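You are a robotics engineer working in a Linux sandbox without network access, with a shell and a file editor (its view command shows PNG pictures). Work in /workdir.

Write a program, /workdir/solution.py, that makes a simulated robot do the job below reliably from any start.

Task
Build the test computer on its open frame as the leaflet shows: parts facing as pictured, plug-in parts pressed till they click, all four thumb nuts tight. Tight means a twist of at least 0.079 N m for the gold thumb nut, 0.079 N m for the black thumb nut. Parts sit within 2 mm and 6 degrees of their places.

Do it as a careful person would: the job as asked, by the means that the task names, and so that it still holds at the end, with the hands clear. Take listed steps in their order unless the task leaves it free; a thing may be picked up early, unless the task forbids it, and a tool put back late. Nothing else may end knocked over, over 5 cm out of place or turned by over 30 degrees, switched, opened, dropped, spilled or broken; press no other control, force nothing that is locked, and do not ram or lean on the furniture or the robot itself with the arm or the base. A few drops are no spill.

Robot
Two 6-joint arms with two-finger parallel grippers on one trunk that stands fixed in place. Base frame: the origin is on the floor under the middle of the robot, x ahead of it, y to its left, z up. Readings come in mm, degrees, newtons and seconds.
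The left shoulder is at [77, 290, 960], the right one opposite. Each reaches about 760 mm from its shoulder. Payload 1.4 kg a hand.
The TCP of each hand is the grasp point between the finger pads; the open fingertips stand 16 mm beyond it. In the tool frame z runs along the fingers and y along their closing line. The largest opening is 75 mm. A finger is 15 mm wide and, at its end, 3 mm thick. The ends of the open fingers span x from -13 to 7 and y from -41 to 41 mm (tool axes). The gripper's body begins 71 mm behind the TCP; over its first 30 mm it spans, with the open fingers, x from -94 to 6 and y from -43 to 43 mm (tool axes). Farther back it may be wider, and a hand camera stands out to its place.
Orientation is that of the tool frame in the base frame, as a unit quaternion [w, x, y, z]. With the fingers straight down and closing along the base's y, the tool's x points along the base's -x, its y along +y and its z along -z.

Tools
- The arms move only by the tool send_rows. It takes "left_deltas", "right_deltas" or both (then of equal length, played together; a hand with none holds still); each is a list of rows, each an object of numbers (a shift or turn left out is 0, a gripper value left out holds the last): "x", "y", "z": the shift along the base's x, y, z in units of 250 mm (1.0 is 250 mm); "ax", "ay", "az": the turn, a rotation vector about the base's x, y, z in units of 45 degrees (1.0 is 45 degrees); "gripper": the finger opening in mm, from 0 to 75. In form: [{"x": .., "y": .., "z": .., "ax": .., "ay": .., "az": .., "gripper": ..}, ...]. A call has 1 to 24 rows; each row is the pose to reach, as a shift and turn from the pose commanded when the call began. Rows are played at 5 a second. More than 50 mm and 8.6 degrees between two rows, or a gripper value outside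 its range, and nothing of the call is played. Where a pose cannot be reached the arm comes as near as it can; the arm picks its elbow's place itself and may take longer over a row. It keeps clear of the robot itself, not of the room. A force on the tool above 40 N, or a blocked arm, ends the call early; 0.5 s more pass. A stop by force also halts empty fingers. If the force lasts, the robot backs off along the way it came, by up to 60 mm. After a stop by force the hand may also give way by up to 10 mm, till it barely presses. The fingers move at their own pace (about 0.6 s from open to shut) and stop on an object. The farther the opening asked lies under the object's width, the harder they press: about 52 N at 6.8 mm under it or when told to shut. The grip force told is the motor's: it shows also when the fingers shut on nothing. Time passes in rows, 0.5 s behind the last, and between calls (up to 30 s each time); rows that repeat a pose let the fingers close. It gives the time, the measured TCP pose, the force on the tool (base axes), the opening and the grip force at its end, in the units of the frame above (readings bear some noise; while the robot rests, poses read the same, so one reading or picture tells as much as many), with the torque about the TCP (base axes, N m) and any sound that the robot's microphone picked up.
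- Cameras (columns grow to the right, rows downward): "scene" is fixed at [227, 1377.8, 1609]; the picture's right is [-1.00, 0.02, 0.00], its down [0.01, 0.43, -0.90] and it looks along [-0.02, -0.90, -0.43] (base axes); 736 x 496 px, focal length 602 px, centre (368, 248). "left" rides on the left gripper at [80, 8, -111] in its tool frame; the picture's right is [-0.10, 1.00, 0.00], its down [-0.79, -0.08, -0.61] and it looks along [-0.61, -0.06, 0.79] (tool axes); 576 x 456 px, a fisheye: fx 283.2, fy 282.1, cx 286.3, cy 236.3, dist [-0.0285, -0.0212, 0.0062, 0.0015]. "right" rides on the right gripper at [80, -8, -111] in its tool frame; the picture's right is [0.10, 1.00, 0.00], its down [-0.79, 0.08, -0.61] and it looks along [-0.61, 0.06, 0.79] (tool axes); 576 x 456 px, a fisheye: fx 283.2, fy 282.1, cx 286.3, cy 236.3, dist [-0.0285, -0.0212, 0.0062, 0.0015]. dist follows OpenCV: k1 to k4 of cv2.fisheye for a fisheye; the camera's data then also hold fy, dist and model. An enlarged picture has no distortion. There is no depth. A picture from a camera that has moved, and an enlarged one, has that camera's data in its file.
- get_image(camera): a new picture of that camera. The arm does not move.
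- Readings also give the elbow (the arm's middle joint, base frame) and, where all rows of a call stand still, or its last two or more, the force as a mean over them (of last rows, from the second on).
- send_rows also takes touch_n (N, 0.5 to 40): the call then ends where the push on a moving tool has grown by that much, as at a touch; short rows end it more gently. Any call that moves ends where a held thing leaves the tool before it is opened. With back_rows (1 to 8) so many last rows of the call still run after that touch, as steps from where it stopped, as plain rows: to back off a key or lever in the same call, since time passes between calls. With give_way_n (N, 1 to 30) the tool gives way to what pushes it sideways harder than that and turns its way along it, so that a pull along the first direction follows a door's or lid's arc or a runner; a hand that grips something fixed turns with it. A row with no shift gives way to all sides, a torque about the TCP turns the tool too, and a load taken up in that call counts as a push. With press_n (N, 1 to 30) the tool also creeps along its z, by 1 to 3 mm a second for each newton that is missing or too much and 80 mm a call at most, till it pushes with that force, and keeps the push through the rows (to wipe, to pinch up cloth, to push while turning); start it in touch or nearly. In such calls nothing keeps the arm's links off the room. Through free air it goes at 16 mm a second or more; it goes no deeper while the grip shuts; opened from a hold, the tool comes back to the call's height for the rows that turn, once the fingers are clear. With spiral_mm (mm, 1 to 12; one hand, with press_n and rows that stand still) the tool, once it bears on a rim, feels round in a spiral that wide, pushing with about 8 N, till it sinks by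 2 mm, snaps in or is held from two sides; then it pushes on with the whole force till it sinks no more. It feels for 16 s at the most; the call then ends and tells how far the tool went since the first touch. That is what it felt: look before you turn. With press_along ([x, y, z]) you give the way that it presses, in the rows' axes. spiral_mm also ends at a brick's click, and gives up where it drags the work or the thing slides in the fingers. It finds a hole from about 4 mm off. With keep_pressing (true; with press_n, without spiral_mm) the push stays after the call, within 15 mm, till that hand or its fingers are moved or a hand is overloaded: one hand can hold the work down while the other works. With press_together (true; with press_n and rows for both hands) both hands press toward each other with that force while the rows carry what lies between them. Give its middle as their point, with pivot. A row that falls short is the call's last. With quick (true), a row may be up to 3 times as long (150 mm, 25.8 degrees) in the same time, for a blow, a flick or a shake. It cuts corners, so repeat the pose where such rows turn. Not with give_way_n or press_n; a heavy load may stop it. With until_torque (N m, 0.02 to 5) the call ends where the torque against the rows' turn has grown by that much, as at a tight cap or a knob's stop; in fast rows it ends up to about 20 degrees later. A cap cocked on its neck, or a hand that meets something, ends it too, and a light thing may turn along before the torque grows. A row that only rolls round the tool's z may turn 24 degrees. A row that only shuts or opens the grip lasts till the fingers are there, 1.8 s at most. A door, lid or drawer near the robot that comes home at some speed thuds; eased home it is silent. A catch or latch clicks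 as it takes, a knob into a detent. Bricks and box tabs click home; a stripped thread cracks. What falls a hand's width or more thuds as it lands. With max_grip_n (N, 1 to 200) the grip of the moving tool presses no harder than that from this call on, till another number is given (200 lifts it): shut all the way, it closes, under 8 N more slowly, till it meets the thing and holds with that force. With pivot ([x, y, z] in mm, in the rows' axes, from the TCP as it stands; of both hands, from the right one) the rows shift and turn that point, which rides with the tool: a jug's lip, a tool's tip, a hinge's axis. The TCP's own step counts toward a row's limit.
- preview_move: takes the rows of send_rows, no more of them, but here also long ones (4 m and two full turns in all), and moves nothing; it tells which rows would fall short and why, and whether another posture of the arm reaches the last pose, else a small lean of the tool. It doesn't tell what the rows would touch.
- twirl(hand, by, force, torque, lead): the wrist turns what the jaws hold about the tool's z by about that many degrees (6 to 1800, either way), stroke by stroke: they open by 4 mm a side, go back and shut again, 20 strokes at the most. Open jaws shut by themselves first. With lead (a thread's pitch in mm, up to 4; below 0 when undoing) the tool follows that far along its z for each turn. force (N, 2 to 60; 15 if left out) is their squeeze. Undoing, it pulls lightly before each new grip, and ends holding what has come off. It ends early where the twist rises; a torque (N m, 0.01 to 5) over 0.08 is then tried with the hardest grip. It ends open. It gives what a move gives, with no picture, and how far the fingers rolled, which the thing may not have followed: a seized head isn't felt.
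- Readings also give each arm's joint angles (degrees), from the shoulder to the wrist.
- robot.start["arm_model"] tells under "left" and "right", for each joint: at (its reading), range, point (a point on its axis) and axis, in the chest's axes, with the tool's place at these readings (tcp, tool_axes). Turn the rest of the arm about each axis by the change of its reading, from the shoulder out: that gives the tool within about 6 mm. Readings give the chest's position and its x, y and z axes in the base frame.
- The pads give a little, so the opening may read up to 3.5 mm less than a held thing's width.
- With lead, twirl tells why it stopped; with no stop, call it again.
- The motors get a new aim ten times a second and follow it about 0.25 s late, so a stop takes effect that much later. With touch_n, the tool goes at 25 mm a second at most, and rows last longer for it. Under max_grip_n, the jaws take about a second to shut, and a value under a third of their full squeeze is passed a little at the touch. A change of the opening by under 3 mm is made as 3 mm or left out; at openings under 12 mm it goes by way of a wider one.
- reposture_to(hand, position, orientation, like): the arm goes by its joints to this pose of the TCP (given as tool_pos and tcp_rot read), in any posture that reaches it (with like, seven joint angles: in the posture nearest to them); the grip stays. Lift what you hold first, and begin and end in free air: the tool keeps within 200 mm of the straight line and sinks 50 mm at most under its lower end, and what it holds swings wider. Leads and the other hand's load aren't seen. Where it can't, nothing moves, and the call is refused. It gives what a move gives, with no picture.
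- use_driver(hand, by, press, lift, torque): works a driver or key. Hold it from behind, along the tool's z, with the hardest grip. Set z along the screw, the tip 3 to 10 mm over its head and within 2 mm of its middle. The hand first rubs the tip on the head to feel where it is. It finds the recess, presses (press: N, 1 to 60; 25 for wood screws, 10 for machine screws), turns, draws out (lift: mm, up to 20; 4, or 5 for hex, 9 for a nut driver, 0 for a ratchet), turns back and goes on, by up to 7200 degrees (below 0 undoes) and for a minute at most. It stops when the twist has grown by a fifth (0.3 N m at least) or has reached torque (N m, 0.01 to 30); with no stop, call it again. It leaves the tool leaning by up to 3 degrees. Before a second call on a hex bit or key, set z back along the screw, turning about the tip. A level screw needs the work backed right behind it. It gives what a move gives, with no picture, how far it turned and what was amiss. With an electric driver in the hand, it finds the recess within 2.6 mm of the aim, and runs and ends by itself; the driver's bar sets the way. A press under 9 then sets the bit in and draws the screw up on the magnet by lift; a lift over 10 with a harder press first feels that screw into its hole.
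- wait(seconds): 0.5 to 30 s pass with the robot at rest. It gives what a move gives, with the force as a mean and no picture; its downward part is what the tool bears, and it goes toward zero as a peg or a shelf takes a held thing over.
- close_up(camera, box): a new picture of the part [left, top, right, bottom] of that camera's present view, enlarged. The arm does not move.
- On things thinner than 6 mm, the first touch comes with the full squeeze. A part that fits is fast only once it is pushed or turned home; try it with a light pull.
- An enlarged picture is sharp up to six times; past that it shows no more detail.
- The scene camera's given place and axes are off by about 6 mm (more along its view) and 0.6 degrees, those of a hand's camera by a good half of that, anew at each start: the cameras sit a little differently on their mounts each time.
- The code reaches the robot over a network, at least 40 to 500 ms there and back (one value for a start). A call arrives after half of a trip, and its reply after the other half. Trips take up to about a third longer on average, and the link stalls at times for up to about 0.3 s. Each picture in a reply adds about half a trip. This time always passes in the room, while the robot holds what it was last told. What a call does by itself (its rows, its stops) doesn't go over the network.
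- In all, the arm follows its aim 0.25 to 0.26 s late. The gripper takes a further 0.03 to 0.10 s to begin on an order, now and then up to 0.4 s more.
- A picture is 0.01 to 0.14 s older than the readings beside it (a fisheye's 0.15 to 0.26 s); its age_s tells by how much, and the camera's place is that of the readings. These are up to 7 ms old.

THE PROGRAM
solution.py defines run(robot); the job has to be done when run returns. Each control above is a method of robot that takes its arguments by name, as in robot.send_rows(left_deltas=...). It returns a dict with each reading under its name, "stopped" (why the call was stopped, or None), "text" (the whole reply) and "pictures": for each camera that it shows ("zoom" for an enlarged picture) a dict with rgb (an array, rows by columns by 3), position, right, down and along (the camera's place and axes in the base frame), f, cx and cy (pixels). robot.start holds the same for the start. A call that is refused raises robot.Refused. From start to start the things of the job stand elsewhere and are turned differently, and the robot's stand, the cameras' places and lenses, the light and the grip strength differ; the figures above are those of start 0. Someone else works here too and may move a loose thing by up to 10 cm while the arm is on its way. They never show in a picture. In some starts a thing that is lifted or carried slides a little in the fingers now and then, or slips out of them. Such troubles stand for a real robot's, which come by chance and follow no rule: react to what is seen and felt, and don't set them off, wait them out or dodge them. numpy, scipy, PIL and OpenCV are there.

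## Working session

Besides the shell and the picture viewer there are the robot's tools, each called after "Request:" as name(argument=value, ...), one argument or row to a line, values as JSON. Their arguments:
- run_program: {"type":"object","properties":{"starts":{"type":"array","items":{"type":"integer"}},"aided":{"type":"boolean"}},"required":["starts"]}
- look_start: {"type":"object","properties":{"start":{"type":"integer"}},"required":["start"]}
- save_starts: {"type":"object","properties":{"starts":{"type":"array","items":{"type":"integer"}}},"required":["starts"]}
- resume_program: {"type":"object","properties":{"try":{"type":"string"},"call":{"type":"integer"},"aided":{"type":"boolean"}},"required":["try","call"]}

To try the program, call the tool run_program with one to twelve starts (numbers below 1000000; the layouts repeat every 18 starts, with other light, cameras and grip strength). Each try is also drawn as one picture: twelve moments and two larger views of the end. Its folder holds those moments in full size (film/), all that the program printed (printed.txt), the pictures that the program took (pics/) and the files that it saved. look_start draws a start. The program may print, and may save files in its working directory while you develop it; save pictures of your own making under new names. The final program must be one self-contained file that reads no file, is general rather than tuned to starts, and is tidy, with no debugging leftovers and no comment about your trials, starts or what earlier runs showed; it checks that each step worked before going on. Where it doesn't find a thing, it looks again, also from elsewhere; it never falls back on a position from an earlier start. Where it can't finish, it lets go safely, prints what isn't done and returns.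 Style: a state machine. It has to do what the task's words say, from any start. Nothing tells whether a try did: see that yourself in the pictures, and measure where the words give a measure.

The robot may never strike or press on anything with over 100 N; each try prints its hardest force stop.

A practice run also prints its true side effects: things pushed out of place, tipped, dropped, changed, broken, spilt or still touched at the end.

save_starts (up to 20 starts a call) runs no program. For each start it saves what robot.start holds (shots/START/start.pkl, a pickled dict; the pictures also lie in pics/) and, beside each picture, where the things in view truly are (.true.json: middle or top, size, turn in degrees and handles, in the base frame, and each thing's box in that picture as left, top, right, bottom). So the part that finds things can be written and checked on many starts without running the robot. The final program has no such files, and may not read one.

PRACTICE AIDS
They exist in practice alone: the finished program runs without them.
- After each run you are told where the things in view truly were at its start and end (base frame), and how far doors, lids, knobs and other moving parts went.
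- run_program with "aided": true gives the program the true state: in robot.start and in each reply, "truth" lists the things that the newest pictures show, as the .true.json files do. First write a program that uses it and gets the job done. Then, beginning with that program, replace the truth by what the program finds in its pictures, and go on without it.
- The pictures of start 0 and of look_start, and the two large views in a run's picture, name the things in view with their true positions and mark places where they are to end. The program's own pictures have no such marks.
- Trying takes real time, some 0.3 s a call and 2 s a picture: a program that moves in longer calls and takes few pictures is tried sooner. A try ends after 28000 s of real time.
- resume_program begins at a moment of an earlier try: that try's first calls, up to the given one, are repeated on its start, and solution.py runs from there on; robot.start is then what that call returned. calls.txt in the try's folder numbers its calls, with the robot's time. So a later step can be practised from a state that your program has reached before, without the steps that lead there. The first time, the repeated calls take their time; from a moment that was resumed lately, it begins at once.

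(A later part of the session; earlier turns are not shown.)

```bash
cd /workdir && wc -l src/*.py
```

```text
   145 src/a_geom.py
    68 src/b_kin.py
   480 src/c_vision.py
   209 src/d_models.py
    93 src/d_parts.py
   168 src/e_world.py
   190 src/f_arm.py
   287 src/g_sight.py
   445 src/h_plan.py
   150 src/h_slide.py
   551 src/i_skills.py
   172 src/j_job.py
  2958 total
```

```bash
cd /workdir && cat src/d_parts.py
```

```text
# --------------------------------------------------------------------- kinds

class Pinch:
    """Two opposite faces for the fingers: their middle, the direction across them and their measures."""

    def __init__(self, middle, across, width, length, height, bites=(7.0, 13.0, 22.0), up=UP):
        self.middle, self.across, self.width = np.array(middle, float), np.array(across, float), width
        self.face = np.array([np.cross(up, across), up], float)
        self.size, self.bites = np.array([length, height], float), bites


class Kind:
    """A sort of thing: its shape, its telling colour, its weight in newtons and how often it repeats round z."""

    def __init__(self, shape, mark, weight, pinches=(), repeats=1, centre=None, rests=None):
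        self.shape, self.mark, self.weight = shape, np.array(mark, float), weight
        self.pinches, self.repeats = pinches, repeats
        self.centre = shape.middle if centre is None else np.array(centre, float)
        self.rests = rests or self.find_rests()
        marked = [solid for solid in shape.solids if np.abs(solid.colour - self.mark).max() < 25]
        areas = np.array([ConvexHull(solid.corners).area for solid in marked])
        self.mark_at = marked[areas.argmax()].corners.mean(0) if areas.max() > 0.4 * areas.sum() else shape.middle
        self.patch = min(areas.sum() / 4, 1.5 * shape.radius ** 2)

    def skin(self):
        """Points on its outside, for checking that it is carried clear."""
        hull = ConvexHull(self.shape.corners)
        sides = self.shape.corners[np.vstack([hull.simplices[:, :2], hull.simplices[:, 1:], hull.simplices[:, ::2]])]
        points = np.vstack([self.shape.corners[hull.vertices], points_along(sides, 6.0)[0]])
        return points[spaced(points, range(len(points)), 9.0, 400)]

    def find_rests(self):
        """The poses in which it lies firmly on a level top, upright ones first."""
        hull = ConvexHull(self.shape.corners)
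        rests, seen = [], []
        for plane in sorted(hull.equations, key=lambda plane: plane[2]):
            down = plane[:3]
            key = np.r_[down[2], math.hypot(*down[:2]) * np.exp(1j * self.repeats * math.atan2(down[1], down[0]))]
            if any(np.abs(key - other).max() < 0.1 for other in seen):
                continue
            hinge = np.cross(down, -UP) if abs(down[2]) < 0.9999 else np.array([1.0, 0.0, 0.0])
            rest = pose(axes=turn(unit(hinge) * math.degrees(math.acos(np.clip(-down[2], -1, 1)))))
            centre, corners = apply(rest, self.centre), apply(rest, self.shape.corners)
            floor = corners[:, 2].min()
            foot = cv2.convexHull(corners[corners[:, 2] < floor + 0.1, :2].astype(np.float32))
            if cv2.pointPolygonTest(foot, tuple(centre[:2]), True) > 0.09 * (centre[2] - floor):
                seen.append(key)
                rests.append(shifted(rest, (-centre[0], -centre[1], -floor)))
        return rests


ALONG_X, ALONG_Y = (1, 0, 0), (0, 1, 0)


def square_pinches(width, zs):
    return [Pinch((0, 0, sum(zs) / 2), across, width, width, zs[1] - zs[0]) for across in (ALONG_X, ALONG_Y)]


def nut_kind(colour):
    pinches = [Pinch((0, 0, 6.8), rz(angle)[:, 0], 13.5, 13.5, 13.5, (7.0, 10.0)) for angle in range(0, 180, 15)]
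    return Kind(nut_model(colour), colour, 0.1, pinches, 16)


def catalogue():
    spacers = [Pinch((x, y, PLATE_TOP + 5), rz(angle)[:, 0], 8.5, 9, 10, (7.5,)) for x, y in STUDS for angle in (0, 60, 120)]
    cooler = [Pinch((0, 0, 70.6), ALONG_X, 35.8, 79.8, 70.3), Pinch((0, 0, 6.5), ALONG_Y, 37, 37, 13),
              Pinch((0, 0, 70.65), UP, 70.3, 24, 35.8, (7.0, 13.0), ALONG_X),
              *(Pinch((CRADLE_AT[0], side * 41.8, 36), ALONG_Y, 3, 26, 20, (10.0, 14.0, 18.0)) for side in (1, -1))]
    return {
        "frame": Kind(frame_model(), (60, 61, 61), 24.0, spacers),
        "mainboard": Kind(board_model(), GREEN, 3.4, [Pinch((-53.5, 0, 3.5), ALONG_X, 27.3, 50, 7, (6.0,))], centre=(15, 0, 5)),
        "gold nut": nut_kind(GOLD),
        "black nut": nut_kind(BLACK),
        "processor": Kind(processor_model(), SILVER, 0.3, [Pinch((0, 0, 2.3), ALONG_X, 40, 26, 4.7, (4.2,))]),
        "contact frame": Kind(contact_frame_model(), RED, 0.3, [Pinch((0, 0, 3.5), ALONG_X, 54, 50, 7, (6.0, 8.0))], 2),
        "heat sink": Kind(heat_sink_model(), (34, 57, 96), 0.1, square_pinches(20, (0, 17.9)), 4, (0, 0, 7)),
        "power module": Kind(power_model(), (175, 148, 50), 0.3, [Pinch((-8, 0.2, 24), ALONG_Y, 8.1, 30, 25),
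                                                                  Pinch((0, 0, 5.5), ALONG_X, 50, 8, 11, (6.5,))]),
        "memory": Kind(memory_model(), (94, 72, 140), 0.3, [Pinch((0, 0, 20), ALONG_X, 7, 129, 24),
                                                            Pinch((0, 0, 16.4), UP, 32.8, 50, 6.8, (5.8,), ALONG_X)]),
        "cooler": Kind(cooler_model(), COPPER, 2.5, cooler, centre=(-3, 0, 52)),
        "fan": Kind(fan_model(), (46, 48, 48), 0.8, [Pinch((0, 0, 0), ALONG_X, 25, 80, 80)],
                    rests=[pose((0, 0, 40)), *(pose((0, 0, 12.5), ry(angle)) for angle in (90, -90))]),
        "button": Kind(button_model(), BLACK, 0.1, square_pinches(16, (0.8, 17.1)), 4),
        "drive": Kind(drive_model(), (70, 126, 130), 0.6, [Pinch((0, 0, 50), ALONG_Y, 7, 70, 100),
                                                           Pinch((0, 0, 40), ALONG_X, 70, 7, 50, (6.0,))]),
        "card": Kind(card_model(), (128, 60, 62), 1.5, [Pinch((-11, 7.5, 41), ALONG_Y, 16.7, 109, 50),
                                                        Pinch((-11, 8.3, 41.1), UP, 49.8, 50, 15, (11.0,), ALONG_Y),
                                                        Pinch((0, 0, 34), UP, 68, 50, 3.4, (6.2,), ALONG_Y)]),
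    }
```

```bash
cd /workdir && cat src/h_plan.py
```

```text
# ------------------------------------------------------------------ clearance

def sheet(corners, step):
    """Points spread over a quadrilateral."""
    a, b, c, d = np.array(corners, float)
    rows = np.linspace(0, 1, math.ceil(max(norm(d - a), norm(c - b)) / step) + 1)
    ends = [(a + share * (d - a), b + share * (c - b)) for share in rows]
    return np.vstack([np.linspace(first, last, math.ceil(norm(last - first) / step) + 1) for first, last in ends])


def skin(solid, step):
    """Points spread over the sides of a solid."""
    under, over = np.split(solid.corners, 2)
    sides = [(under[k - 1], under[k], over[k], over[k - 1]) for k in range(len(under))]
    points = np.vstack([sheet(side, step) for side in sides + ([under, over] if len(under) == 4 else [])])
    return points[spaced(points, range(len(points)), step / 2, len(points))]


class Glove:
    """Points on a shut hand, with the way each moves as it opens and the extra margin that it needs."""

    def __init__(self):
        groups = []
        for side in (1, -1):
            for k, (first, second) in enumerate(zip(FINGER_LEVELS, FINGER_LEVELS[1:])):
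                for face in (2, 3):
                    corners = [(x, side * ring[face], ring[0]) for ring, xs in ((first, (first[1], 6.6)), (second, (6.6, second[1])))
                               for x in xs]
                    groups.append((sheet(corners, 5.0 + 5 * k), side, k * (face - 2)))
            groups.append((sheet([(x, side * 25, z) for x, z in ((-94, -52), (7, -52), (7, -66), (-94, -66))], 14), side, 2))
        groups += [(skin(solid, 20.0), 0, 3) for solid in hand_body()]
        self.points = np.vstack([points for points, _, _ in groups])
        self.sides = np.concatenate([np.full(len(points), side) for points, side, _ in groups])
        self.extras = np.concatenate([np.full(len(points), extra) for points, _, extra in groups])
        self.few = np.unique(np.r_[ConvexHull(self.points + np.outer(self.sides, (0, 15, 0))).vertices])
        self.basis = np.c_[self.points, np.ones(len(self.points)), self.sides / 2].T.astype(np.float32)

    def at(self, tools, openings, chosen=slice(None)):
        frames = np.concatenate([tools[:, :3], tools[:, :3, 1:2] * openings[:, None, None]], 2, dtype=np.float32)
        basis = self.basis[:, chosen]
        return (frames.reshape(-1, 5) @ basis).reshape(len(tools), 3, basis.shape[1]).swapaxes(1, 2)


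GLOVE = Glove()


class Relief:
    """The heights of a scene on a millimetre grid, widened by growing margins."""

    CORNER, SIZE = np.array([150, -750]), np.array([850, 1500])
    WIDER, HIGHER = (1, 3, 5, 8, 12, 17), np.array([0.6, 1.0, 1.2, 4.0, 8.0, 12.0])
    GAPS = np.array([2.7, 4.7, 6.7])

    def __init__(self, things, base=None):
        self.plain = np.full(self.SIZE, BENCH_TOP - 200, np.float32) if base is None else base.plain.copy()
        for shape, frame in things:
            for solid in shape.solids:
                self.stamp(solid, frame)

    def maps(self):
        maps, heights = [], self.plain
        for step in range(1, self.WIDER[-1] + 1):
            heights = cv2.dilate(heights, cv2.getStructuringElement(cv2.MORPH_RECT if step % 2 else cv2.MORPH_CROSS, (3, 3)))
            if step in self.WIDER:
                maps.append(heights + np.float32(self.HIGHER[len(maps)]))
        return np.stack(maps)

    def stamp(self, solid, frame):
        corners = apply(frame, solid.corners)[:, :2] - self.CORNER
        low, high = (np.clip(limit, 0, self.SIZE).astype(int) for limit in (corners.min(0), corners.max(0) + 2))
        normals = solid.normals @ frame[:3, :3].T
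        offsets = solid.offsets + normals @ frame[:3, 3] + 0.5 * np.hypot(normals[:, 0], normals[:, 1])
        x, y = (np.arange(a, b) + corner for a, b, corner in zip(low, high, self.CORNER))
        rise = np.where(np.abs(normals[:, 2]) < 1e-5, 1e-5, normals[:, 2])
        bounds = (offsets - np.multiply.outer(x, normals[:, 0])[:, None] - np.multiply.outer(y, normals[:, 1])) / rise
        top, bottom = bounds[..., rise > 0].min(-1), bounds[..., rise < 0].max(-1)
        patch = self.plain[low[0]:high[0], low[1]:high[1]]
        np.maximum(patch, np.where(top >= bottom, top, -np.inf), out=patch)

    def cells(self, points):
        x, y = (np.clip(points[..., k] + float(0.5 - self.CORNER[k]), 0, float(self.SIZE[k] - 1)).astype(np.int32) for k in (0, 1))
        return x * int(self.SIZE[1]) + y

    def spaces(self, low, high):
        """For each cell, the distance to the nearest one whose height over the bench lies outside a range."""
        inside = (self.plain > BENCH_TOP + low) & (self.plain < BENCH_TOP + high)
        return cv2.distanceTransform(inside.astype(np.uint8), cv2.DIST_L2, 5)

    def heights(self, points):
        return self.plain.take(self.cells(points))

    def clear(self, points, margins):
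        layers = np.minimum(margins, len(self.WIDER) - 1).astype(np.int32) * self.plain.size
        return (points[..., 2] >= self.maps.take(self.cells(points) + layers)).all(-1)

    def room(self, tools, widths):
        """For each hand pose, the widest of the finger gaps that is clear from above; -1 for none."""
        room, left = np.full(len(tools), -1), np.arange(len(tools))
        for grade, finger_gap in enumerate(self.GAPS):
            for chosen in (GLOVE.few, slice(None)):
                fits = [self.clear(GLOVE.at(tools[part], np.minimum(widths[part] + 2 * finger_gap, 75), chosen),
                                   GLOVE.extras[chosen] + grade) for part in np.array_split(left, len(left) // 300 + 1)]
                left = left[np.concatenate(fits)]
            room[left] = grade
        return room


# --------------------------------------------------------------------- grasps

class Grasps:
    """Tool poses in a thing's own frame, with the widths that the fingers meet and a cost for each."""

    def __init__(self, frames, widths, costs):
        self.frames, self.widths, self.costs = np.array(frames), np.array(widths, float), np.array(costs, float)

    def some(self, chosen):
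        return Grasps(self.frames[chosen], self.widths[chosen], self.costs[chosen])


def grasps_at(pinch, kind):
    """Frame, width and cost of the ways to put the pads on two faces."""
    face, half = pinch.face, pinch.size / 2
    pad = np.array([(x, z) for z in np.arange(0.5, 27, 1.0) for x in np.arange(6.1, -5.9 - 0.87 * z, -1.0)])
    anchors = [np.zeros(2)] + [sign * half * axis * 0.7 for axis in np.eye(2)[half > 26] for sign in (1, -1)]
    for anchor, angle in itertools.product(anchors, np.radians(np.arange(0, 360, 15))):
        way = np.array([math.sin(angle), -math.cos(angle)])
        behind = (half + np.sign(way) * anchor) / (np.abs(way) + 1e-9)
        entry = int(behind[1] <= behind[0])
        for bite, flip in itertools.product(pinch.bites, (1, -1)):
            axes = np.c_[np.cross(flip * pinch.across, way @ face), flip * pinch.across, way @ face]
            tip = anchor + way * ((bite - 6.3 * abs(way[1 - entry])) / abs(way[entry]) - behind[entry])
            touching = tip + np.outer(pad[:, 0], face @ axes[:, 0]) - np.outer(pad[:, 1], way)
            touching = touching[(np.abs(touching) <= half).all(1)]
            if bite < pinch.size[entry] + 3 and len(touching) >= 30:
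                arm = norm(face @ (kind.centre - pinch.middle) - touching.mean(0))
                cost = (36 + 0.12 * arm * min(kind.weight, 4.0) + 0.25 * arm) / math.sqrt(min(len(touching), 300)) - 2.0
                yield pose(pinch.middle + (tip - TIP * way) @ face, axes), pinch.width, cost


@functools.lru_cache(maxsize=None)
def grasps_of(kind):
    """The grasps that the hand can slip over the thing along its fingers."""
    grasps = Grasps(*zip(*(grasp for pinch in kind.pinches for grasp in grasps_at(pinch, kind))))
    good = np.ones(len(grasps.frames), bool)
    for back in (0, 12, 26, 45):
        points = GLOVE.at(grasps.frames @ pose((0, 0, -back)), grasps.widths + 2 * Relief.GAPS[0])
        near = ((points > kind.shape.low - 8) & (points < kind.shape.high + 8)).all(-1) & good[:, None]
        owner, spot = np.nonzero(near)
        for part in np.array_split(np.arange(len(owner)), len(owner) // 5000 + 1):
            touch = kind.shape.distance(points[owner[part], spot[part]]) < 0.4 + 2.0 * GLOVE.extras[spot[part]]
            good[owner[part][touch]] = False
    return grasps.some(good)


def hands_apart(first, second):
    """Whether two hands keep clear of each other, for all pairs out of two sets of grasps."""
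    grid, corner, step = hand_field()
    result = np.zeros((len(first.frames), len(second.frames)), bool)
    points = GLOVE.at(second.frames, second.widths + 14, slice(None, None, 3))
    for k, (frame, width) in enumerate(zip(first.frames, first.widths)):
        local = apply(inverse(frame), points)
        local[..., 1] = np.abs(local[..., 1]) - (width / 2 + 7) * (local[..., 2] > -66)
        cells = np.clip(np.rint((local - corner) / step), 0, np.array(grid.shape) - 1).astype(int)
        result[k] = (grid[tuple(np.moveaxis(cells, -1, 0))] > 7.0 + 3.0 * GLOVE.extras[::3]).all(1)
    return result


@functools.lru_cache(maxsize=None)
def hand_field():
    """Distances from a shut hand on a grid."""
    corner, step = np.array([-140.0, -60.0, -240.0]), 4.0
    cells = np.stack(np.meshgrid(np.arange(72), np.arange(40), np.arange(76), indexing="ij"), -1)
    shape = hand_shape(0.0)
    return np.array([shape.distance(corner + step * layer.reshape(-1, 3)) for layer in cells]).reshape(72, 40, 76), corner, step


# ---------------------------------------------------------------------- routes

SHALLOWER = np.array([0.0, 1.5, 3.0])


class Move:
    """What to do next with a thing: the arm, its grasp, the thing's pose and the opening to come or go with."""

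    def __init__(self, action, arm, grasp, width, place, opening, cost, shift=None):
        self.action, self.arm, self.grasp, self.width = action, arm, grasp, width
        self.place, self.opening, self.cost, self.shift = place, opening, cost, shift


class Planner:
    """Finds the cheapest way to bring a thing to a goal, regrasping it on the bench or in the air where needed."""

    REGRASP, HANDOVER = 12.0, 10.0

    def __init__(self, scene):
        self.scene, self.arms = scene, scene.arms

    def bare(self):
        return Relief([(self.scene.bench.shape, self.scene.bench.pose)])

    def relief(self, *without, extra=()):
        things = [(thing.shape, thing.pose) for thing in self.scene.placed() if thing.hand is None and thing not in without]
        return Relief([*things, *extra], self.bare)

    def reach_costs(self, arm, tools):
        """How awkward tool poses are for an arm; infinite where it can't take them."""
        q = arm.calibration.roughly(tools)
        room = leeway(q)
        wrist = tools[..., :3, 3] - tools[..., :3, :3] @ WRIST_TO_TCP
        camera = placed(tools, np.array([[95.0, 0.0, -120.0]]))[..., 0, :]
        good = (room > 1.0) & (np.minimum(wrist[..., 0], camera[..., 0]) > 170)
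        return np.where(good, 16.0 / (np.maximum(room, 0) + 2.0) + (np.maximum(60.0 - q[..., 2], 0) / 14) ** 2, np.inf)

    def standing_costs(self, grasps, places, relief, upright=1.0, care=1.0):
        """Cost and finger room for each place, arm and grasp, for a thing that is taken or left from above."""
        tools = places[:, None] @ grasps.frames
        costs = np.full((len(places), 2, len(grasps.frames)), np.inf)
        where = np.nonzero(tools[..., 2, 2] < -0.4)
        tools = tools[where]
        above = tools.copy()
        above[:, 2, 3] += 25.0
        reach = np.array([np.where(arm.calibration.leeway(above) > -2, self.reach_costs(arm, tools), np.inf) for arm in self.arms])
        room = np.full(len(tools), -1)
        useful = np.isfinite(reach).any(0)
        room[useful] = relief.room(tools[useful], grasps.widths[where[1]][useful])
        tilt = np.degrees(np.arccos(-np.maximum(tools[:, 2, 2], -1)))
        costs[where[0], :, where[1]] = (care * reach + np.array([2.5, 0.8, 0.0, np.inf])[room] + upright * (tilt / 35) ** 2).T
        rooms = np.zeros((len(places), len(grasps.frames)), int)
        rooms[where] = room
        return costs, rooms

    def free_spots(self, relief, radius, count, banned=None):
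        """Bare places on the mat and the trays with room for a thing, near the arms and spread out."""
        heights = relief.plain if banned is None else np.maximum(relief.plain, banned.plain)
        space = sum(cv2.distanceTransform((np.abs(heights - floor) < 1.0).astype(np.uint8), cv2.DIST_L2, 5)[::10, ::10]
                    for floor in (BENCH_TOP, BENCH_TOP + 4.0))
        inland = relief.spaces(-1.0, np.inf)[::10, ::10]
        cells = np.argwhere((space > radius + 12) & (inland > radius + 45))
        points = np.c_[cells * 10 + Relief.CORNER, heights[::10, ::10][tuple(cells.T)]]
        distance = np.min([np.linalg.norm(points[:, :2] - arm.chain.base[:2], axis=1) for arm in self.arms], axis=0)
        roominess = 3.0 * np.minimum(space - radius, 35) + np.minimum(inland - radius, 90)
        score = 1.5 * np.abs(distance - 380) - roominess[tuple(cells.T)] + 0.15 * np.abs(points[:, 1])
        return points[spaced(points, np.argsort(score), 60.0, count)]

    def bench_places(self, kind, relief, rests, banned=None):
        spots = self.free_spots(relief, 0.8 * kind.shape.radius, 8, banned)
        return np.array([pose(spot, rz(yaw)) @ rest for spot in spots for rest in rests for yaw in range(0, 360, 45)]).reshape(-1, 4, 4)

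    def air_places(self, kind):
        count = 400
        random = np.random.default_rng(1)
        places = np.tile(np.eye(4), (count, 1, 1))
        places[:, :3, :3] = Rotation.random(count, random_state=1).as_matrix()
        middles = random.uniform((370, -50, 935), (470, 50, 965), (count, 3))
        places[:, :3, 3] = middles - places[:, :3, :3] @ kind.shape.middle
        return places

    def air_costs(self, grasps, places):
        """Cost for each place, arm and grasp of holding a thing in the air with the hand on its own side."""
        tools = places[:, None] @ grasps.frames
        costs = np.full((len(places), 2, len(grasps.frames)), np.inf)
        for k, arm in enumerate(self.arms):
            where = np.nonzero((tools[..., 2, 2] < -0.15) & (arm.chain.mirror * tools[..., 1, 2] < -0.1))
            costs[where[0], k, where[1]] = self.reach_costs(arm, tools[where]) + 1.0 + tools[where][:, 2, 2] + np.where(
                arm.calibration.leeway(tools[where] @ pose((0, 0, -60))) > 3, 0, np.inf)
        return costs

    def plan(self, thing, goal, shunned=()):
        """The next move for a thing on the bench or in a hand, or None."""
        grasps, relief = grasps_of(thing.kind), self.relief()
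        if thing.hand is None:
            start, rooms = self.standing_costs(grasps, thing.pose[None], relief)
            start = start[0] + grasps.costs + self.penalties(grasps, shunned)
        else:
            held = [inverse(thing.local) @ pose((0, 0, -back)) for back in SHALLOWER]
            grasps = Grasps([*held, *grasps.frames], [*[thing.width] * len(held), *grasps.widths], [*[np.inf] * len(held), *grasps.costs])
            start = np.full((2, len(grasps.frames)), np.inf)
            start[self.arms.index(thing.hand), :len(held)] = SHALLOWER ** 2
        if not np.isfinite(start).any():
            return None
        stations = [("deliver", *goal.options(self, thing, grasps))]
        ahead = {"deliver": stations[0][2]}
        if (start + ahead["deliver"].min(0, initial=np.inf)).min() > start.min() + goal.good_enough:
            stations += self.detours(thing, grasps, start, ahead, shunned)
        totals = [ahead[action] + start for action, *_ in stations]
        choice = int(np.argmin([total.min(initial=np.inf) for total in totals]))
        if not np.isfinite(totals[choice]).any():
            return None
        action, places, _, leaving = stations[choice]
        place, side, index = np.unravel_index(totals[choice].argmin(), totals[choice].shape)
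        cost, width = totals[choice].min(), grasps.widths[index]
        if thing.hand is None:
            return Move("pick", self.arms[side], grasps.frames[index], width, thing.pose, width + 2 * Relief.GAPS[rooms[0, index]], cost)
        if action == "hand_over":
            index = leaving[place, side, index]
            width = grasps.widths[index]
            return Move(action, self.arms[1 - side], grasps.frames[index], width, places[place], width + 16, cost)
        return Move(action, self.arms[side], grasps.frames[index], width, places[place], width + 2 * Relief.GAPS[leaving[place, index]], cost)

    def penalties(self, grasps, shunned):
        """Makes grasps dearer that are like ones that have failed."""
        result = np.zeros((2, len(grasps.frames)))
        for arm, frame in shunned:
            near = np.linalg.norm(grasps.frames[:, :3, 3] - frame[:3, 3], axis=1) < 12
            result[self.arms.index(arm)] += 3.0 * (near & (np.einsum("kij,ij->k", grasps.frames[:, :3, :3], frame[:3, :3]) > 2.9))
        return result

    def detours(self, thing, grasps, start, ahead, shunned):
        """Adds the costs to the goal by way of the bench and of the other hand."""
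        kind, relief = thing.kind, self.relief(thing)
        taking = grasps.costs + self.penalties(grasps, shunned)
        spots = self.bench_places(kind, relief, kind.rests)
        standing, rooms = self.standing_costs(grasps, spots, relief)
        meetings = self.air_places(kind)
        holding = self.air_costs(grasps, meetings) if kind.shape.radius > 25 else np.zeros((0, 2, len(grasps.frames)))
        partners = np.zeros(holding.shape, int)
        apart = hands_apart(grasps, grasps) if len(holding) else None
        value = ahead["deliver"].min(0, initial=np.inf)
        for _ in range(4):
            ahead["put_down"] = standing + (standing + taking + value).min((1, 2), keepdims=True) + self.REGRASP
            ahead["hand_over"] = np.full(holding.shape, np.inf)
            for place, side in itertools.product(range(len(holding)), (0, 1)):
                onward = holding[place, 1 - side] + taking[1 - side] + value[1 - side]
                givers, takers = np.flatnonzero(np.isfinite(holding[place, side])), np.flatnonzero(np.isfinite(onward))
                if len(givers) and len(takers):
                    pairs = np.where(apart[np.ix_(givers, takers)], onward[takers], np.inf)
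                    ahead["hand_over"][place, side, givers] = holding[place, side, givers] + pairs.min(1) + self.HANDOVER
                    partners[place, side, givers] = takers[pairs.argmin(1)]
            value = np.min([costs.min(0, initial=np.inf) for costs in ahead.values()], axis=0)
            if np.isfinite(start + value).any():
                break
        return [("put_down", spots, standing, rooms), ("hand_over", meetings, holding, partners)]

    def prod(self, thing):
        """The arm, the tool's pose on a standing part and the opening for pressing on its top."""
        size = np.ptp(thing.shape.corners, axis=0)
        along = np.eye(3)[int(size[1] >= size[0])]
        opening = 0.35 * size[:2].max() if size[:2].max() > 40 else 0.0
        heights = [150 - thing.shape.cast(np.array([x, y, 150.0]), -UP[None])[0][0] for x in (-3, 0, 3) for y in (-3, 0, 3)]
        frames = [pose(UP * max(heights), turn(along * pitch) @ np.c_[np.cross(flip * along, -UP), flip * along, -UP]) @ pose((0, 0, -TIP))
                  for pitch in range(-30, 31, 10) for flip in (1, -1)]
        lifted = Grasps([raised(frame, 5.0) for frame in frames], [opening] * len(frames), np.zeros(len(frames)))
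        costs = self.standing_costs(lifted, thing.pose[None], self.relief(), 4.0)[0][0]
        if not np.isfinite(costs).any():
            raise Trouble(f"the top of the {thing.name} is out of reach")
        side, index = np.unravel_index(costs.argmin(), costs.shape)
        return self.arms[side], frames[index], opening

    # ---- drawing the frame nearer

    def berth(self):
        """Where the frame is handiest: between the trays, near the bench's edge, toward the left arm."""
        bench, frame = self.scene.bench.pose, self.scene.computer.pose
        reach = np.abs((self.scene.computer.kind.shape.corners @ (bench[:3, :3].T @ frame[:3, :3]).T)).max(0)
        x = max(BENCH_X[0] + reach[0] + 6.0, apply(inverse(bench), (430, 0, 0))[0])
        right, left = RACK_AT[1] + 120 + reach[1], -104 - reach[1]
        return pose(apply(bench, (x, max(left - 18.0, (left + right) / 2), 0)), frame[:3, :3])

    def lane(self, berth, margin):
        """A block over the ground that the frame covers on its way."""
        corners = np.vstack([apply(frame, self.scene.computer.kind.shape.corners) for frame in (self.scene.computer.pose, berth)])
        corners = np.vstack([corners[:, :2] + margin * rz(angle)[:2, 0] for angle in range(0, 360, 45)])
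        return Shape([prism(corners[ConvexHull(corners).vertices], (BENCH_TOP - 10, BENCH_TOP + 200), None, sharp=False)])

    def reserved(self):
        """The strip beside the rack, if a flat fan is yet to be tipped up there."""
        strip = Shape([box((-130, 130), (-250, -100), (0, 100), None, pose(RACK_AT), sharp=False)])
        return [(strip, self.scene.bench.pose) for fan in self.scene.named("fan") if fan.local is not None and lean(fan.pose) > 60]

    def towed(self, frame, stud, shift):
        """The poses of the frame while it trails behind a stud that is drawn along."""
        frames = []
        for _ in range(6):
            point = apply(frame, (*stud, 0))
            arm = point - frame[:3, 3]
            frame = shifted(turned_about(frame, point, rz(math.degrees(np.cross(arm, shift / 6)[2] / (arm @ arm + 90.0 ** 2)))), shift / 6)
            frames.append(frame)
        return np.array(frames)

    def pull(self, berth):
        """The pull at a stud that brings the frame nearest to its berth, or None."""
        computer, relief = self.scene.computer, self.relief(self.scene.computer)
        rim = sheet([(-103, -123, 0), (103, -123, 0), (103, 123, 0), (-103, 123, 0)], 4.0)
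        feet = oblong((-94, 94), (-112, 112), 0)
        grasps = grasps_of(computer.kind)
        standing, _ = self.standing_costs(grasps, computer.pose[None], self.relief())

        def distance(frame):
            return np.dot(gap(frame, berth), (1.0, 1.3))

        pulls = []
        for stud, length, angle in itertools.product(STUDS, (20, 35, 50, 65), range(0, 360, 15)):
            shift = length * rz(angle)[:, 0]
            frames = self.towed(computer.pose, stud, shift)
            if (distance(frames[-1]) < distance(computer.pose) - 12 and relief.heights(placed(frames[1:], rim)).max() < BENCH_TOP + 1
                    and relief.heights(placed(frames, feet)).min() > BENCH_TOP - 1):
                own = np.linalg.norm(grasps.frames[:, :2, 3] - stud, axis=1) < 40
                ends = np.array([shifted(tool, shift) for tool in computer.pose @ grasps.frames])
                costs = standing[0] + grasps.costs + [np.where(own, self.reach_costs(arm, ends), np.inf) for arm in self.arms]
                side, k = np.unravel_index(costs.argmin(), costs.shape)
                cost = distance(frames[-1]) + costs.min()
                pulls.append(Move("draw", self.arms[side], grasps.frames[k], grasps.widths[k], frames[-1], 22.0, cost, shift))
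        return min((move for move in pulls if np.isfinite(move.cost)), key=lambda move: move.cost, default=None)

    # ---- ways through the air

    def lifted(self, arm, q, height, aside):
        """Joint positions on the way up to a height, as far as the joints allow, and out from beside the other hand."""
        tool = arm.calibration.tool(Posture(q, np.zeros(6)))
        near = gap(tool, self.arms[arm is self.arms[0]].tool)[0] < 220
        shift = np.array([0.0, near * aside * arm.chain.mirror, max(height - tool[2, 3], 0.0)])
        return [q] if norm(shift) < 2 else [q, *arm.line(tool, shifted(tool, shift))]

    def passes(self, arm, first, last, relief):
        """Whether the hand and its load get from one posture to another with room to spare."""
        count = math.ceil(np.abs(last - first).max() / 1.5) + 1
        tools = np.array([arm.calibration.tool(Posture(q, np.zeros(6))) for q in np.linspace(first, last, count + 1)])
        points = GLOVE.at(tools, np.full(len(tools), arm.opening))
        if arm.load is not None:
            points = np.concatenate([points, placed(tools @ arm.load.local, arm.load.kind.skin)], axis=1)
        if not relief.clear(points, np.full(points.shape[1], 5)).all():
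            return False
        other = self.arms[arm is self.arms[0]]
        obstacles = [(hand_shape(75.0), other.tool)] + ([(other.load.shape, other.load.pose)] if other.load else [])
        for shape, frame in obstacles:
            local = apply(inverse(frame), points[:, ::2].reshape(-1, 3))
            local = local[np.linalg.norm(local - shape.middle, axis=1) < shape.radius + 12]
            if len(local) and shape.distance(local).min() < 6.0:
                return False
        return True

    def way(self, arm, q):
        """Joint positions that lead to q: up, across and down."""
        relief = self.relief()
        for aside, height in itertools.product((0, 60, 130), BENCH_TOP + np.arange(40, 330, 35)):
            rise, fall = self.lifted(arm, arm.goal, height, aside), self.lifted(arm, q, height, aside)
            for between in ([], [arm.resting]):
                stops = [rise[-1], *between, fall[-1]]
                if (not between or height > BENCH_TOP + 220) and all(self.passes(arm, a, b, relief) for a, b in zip(stops, stops[1:])):
                    return rise[1:] + between + fall[::-1]
        raise Trouble(f"no free way for the {arm.side} arm")
```

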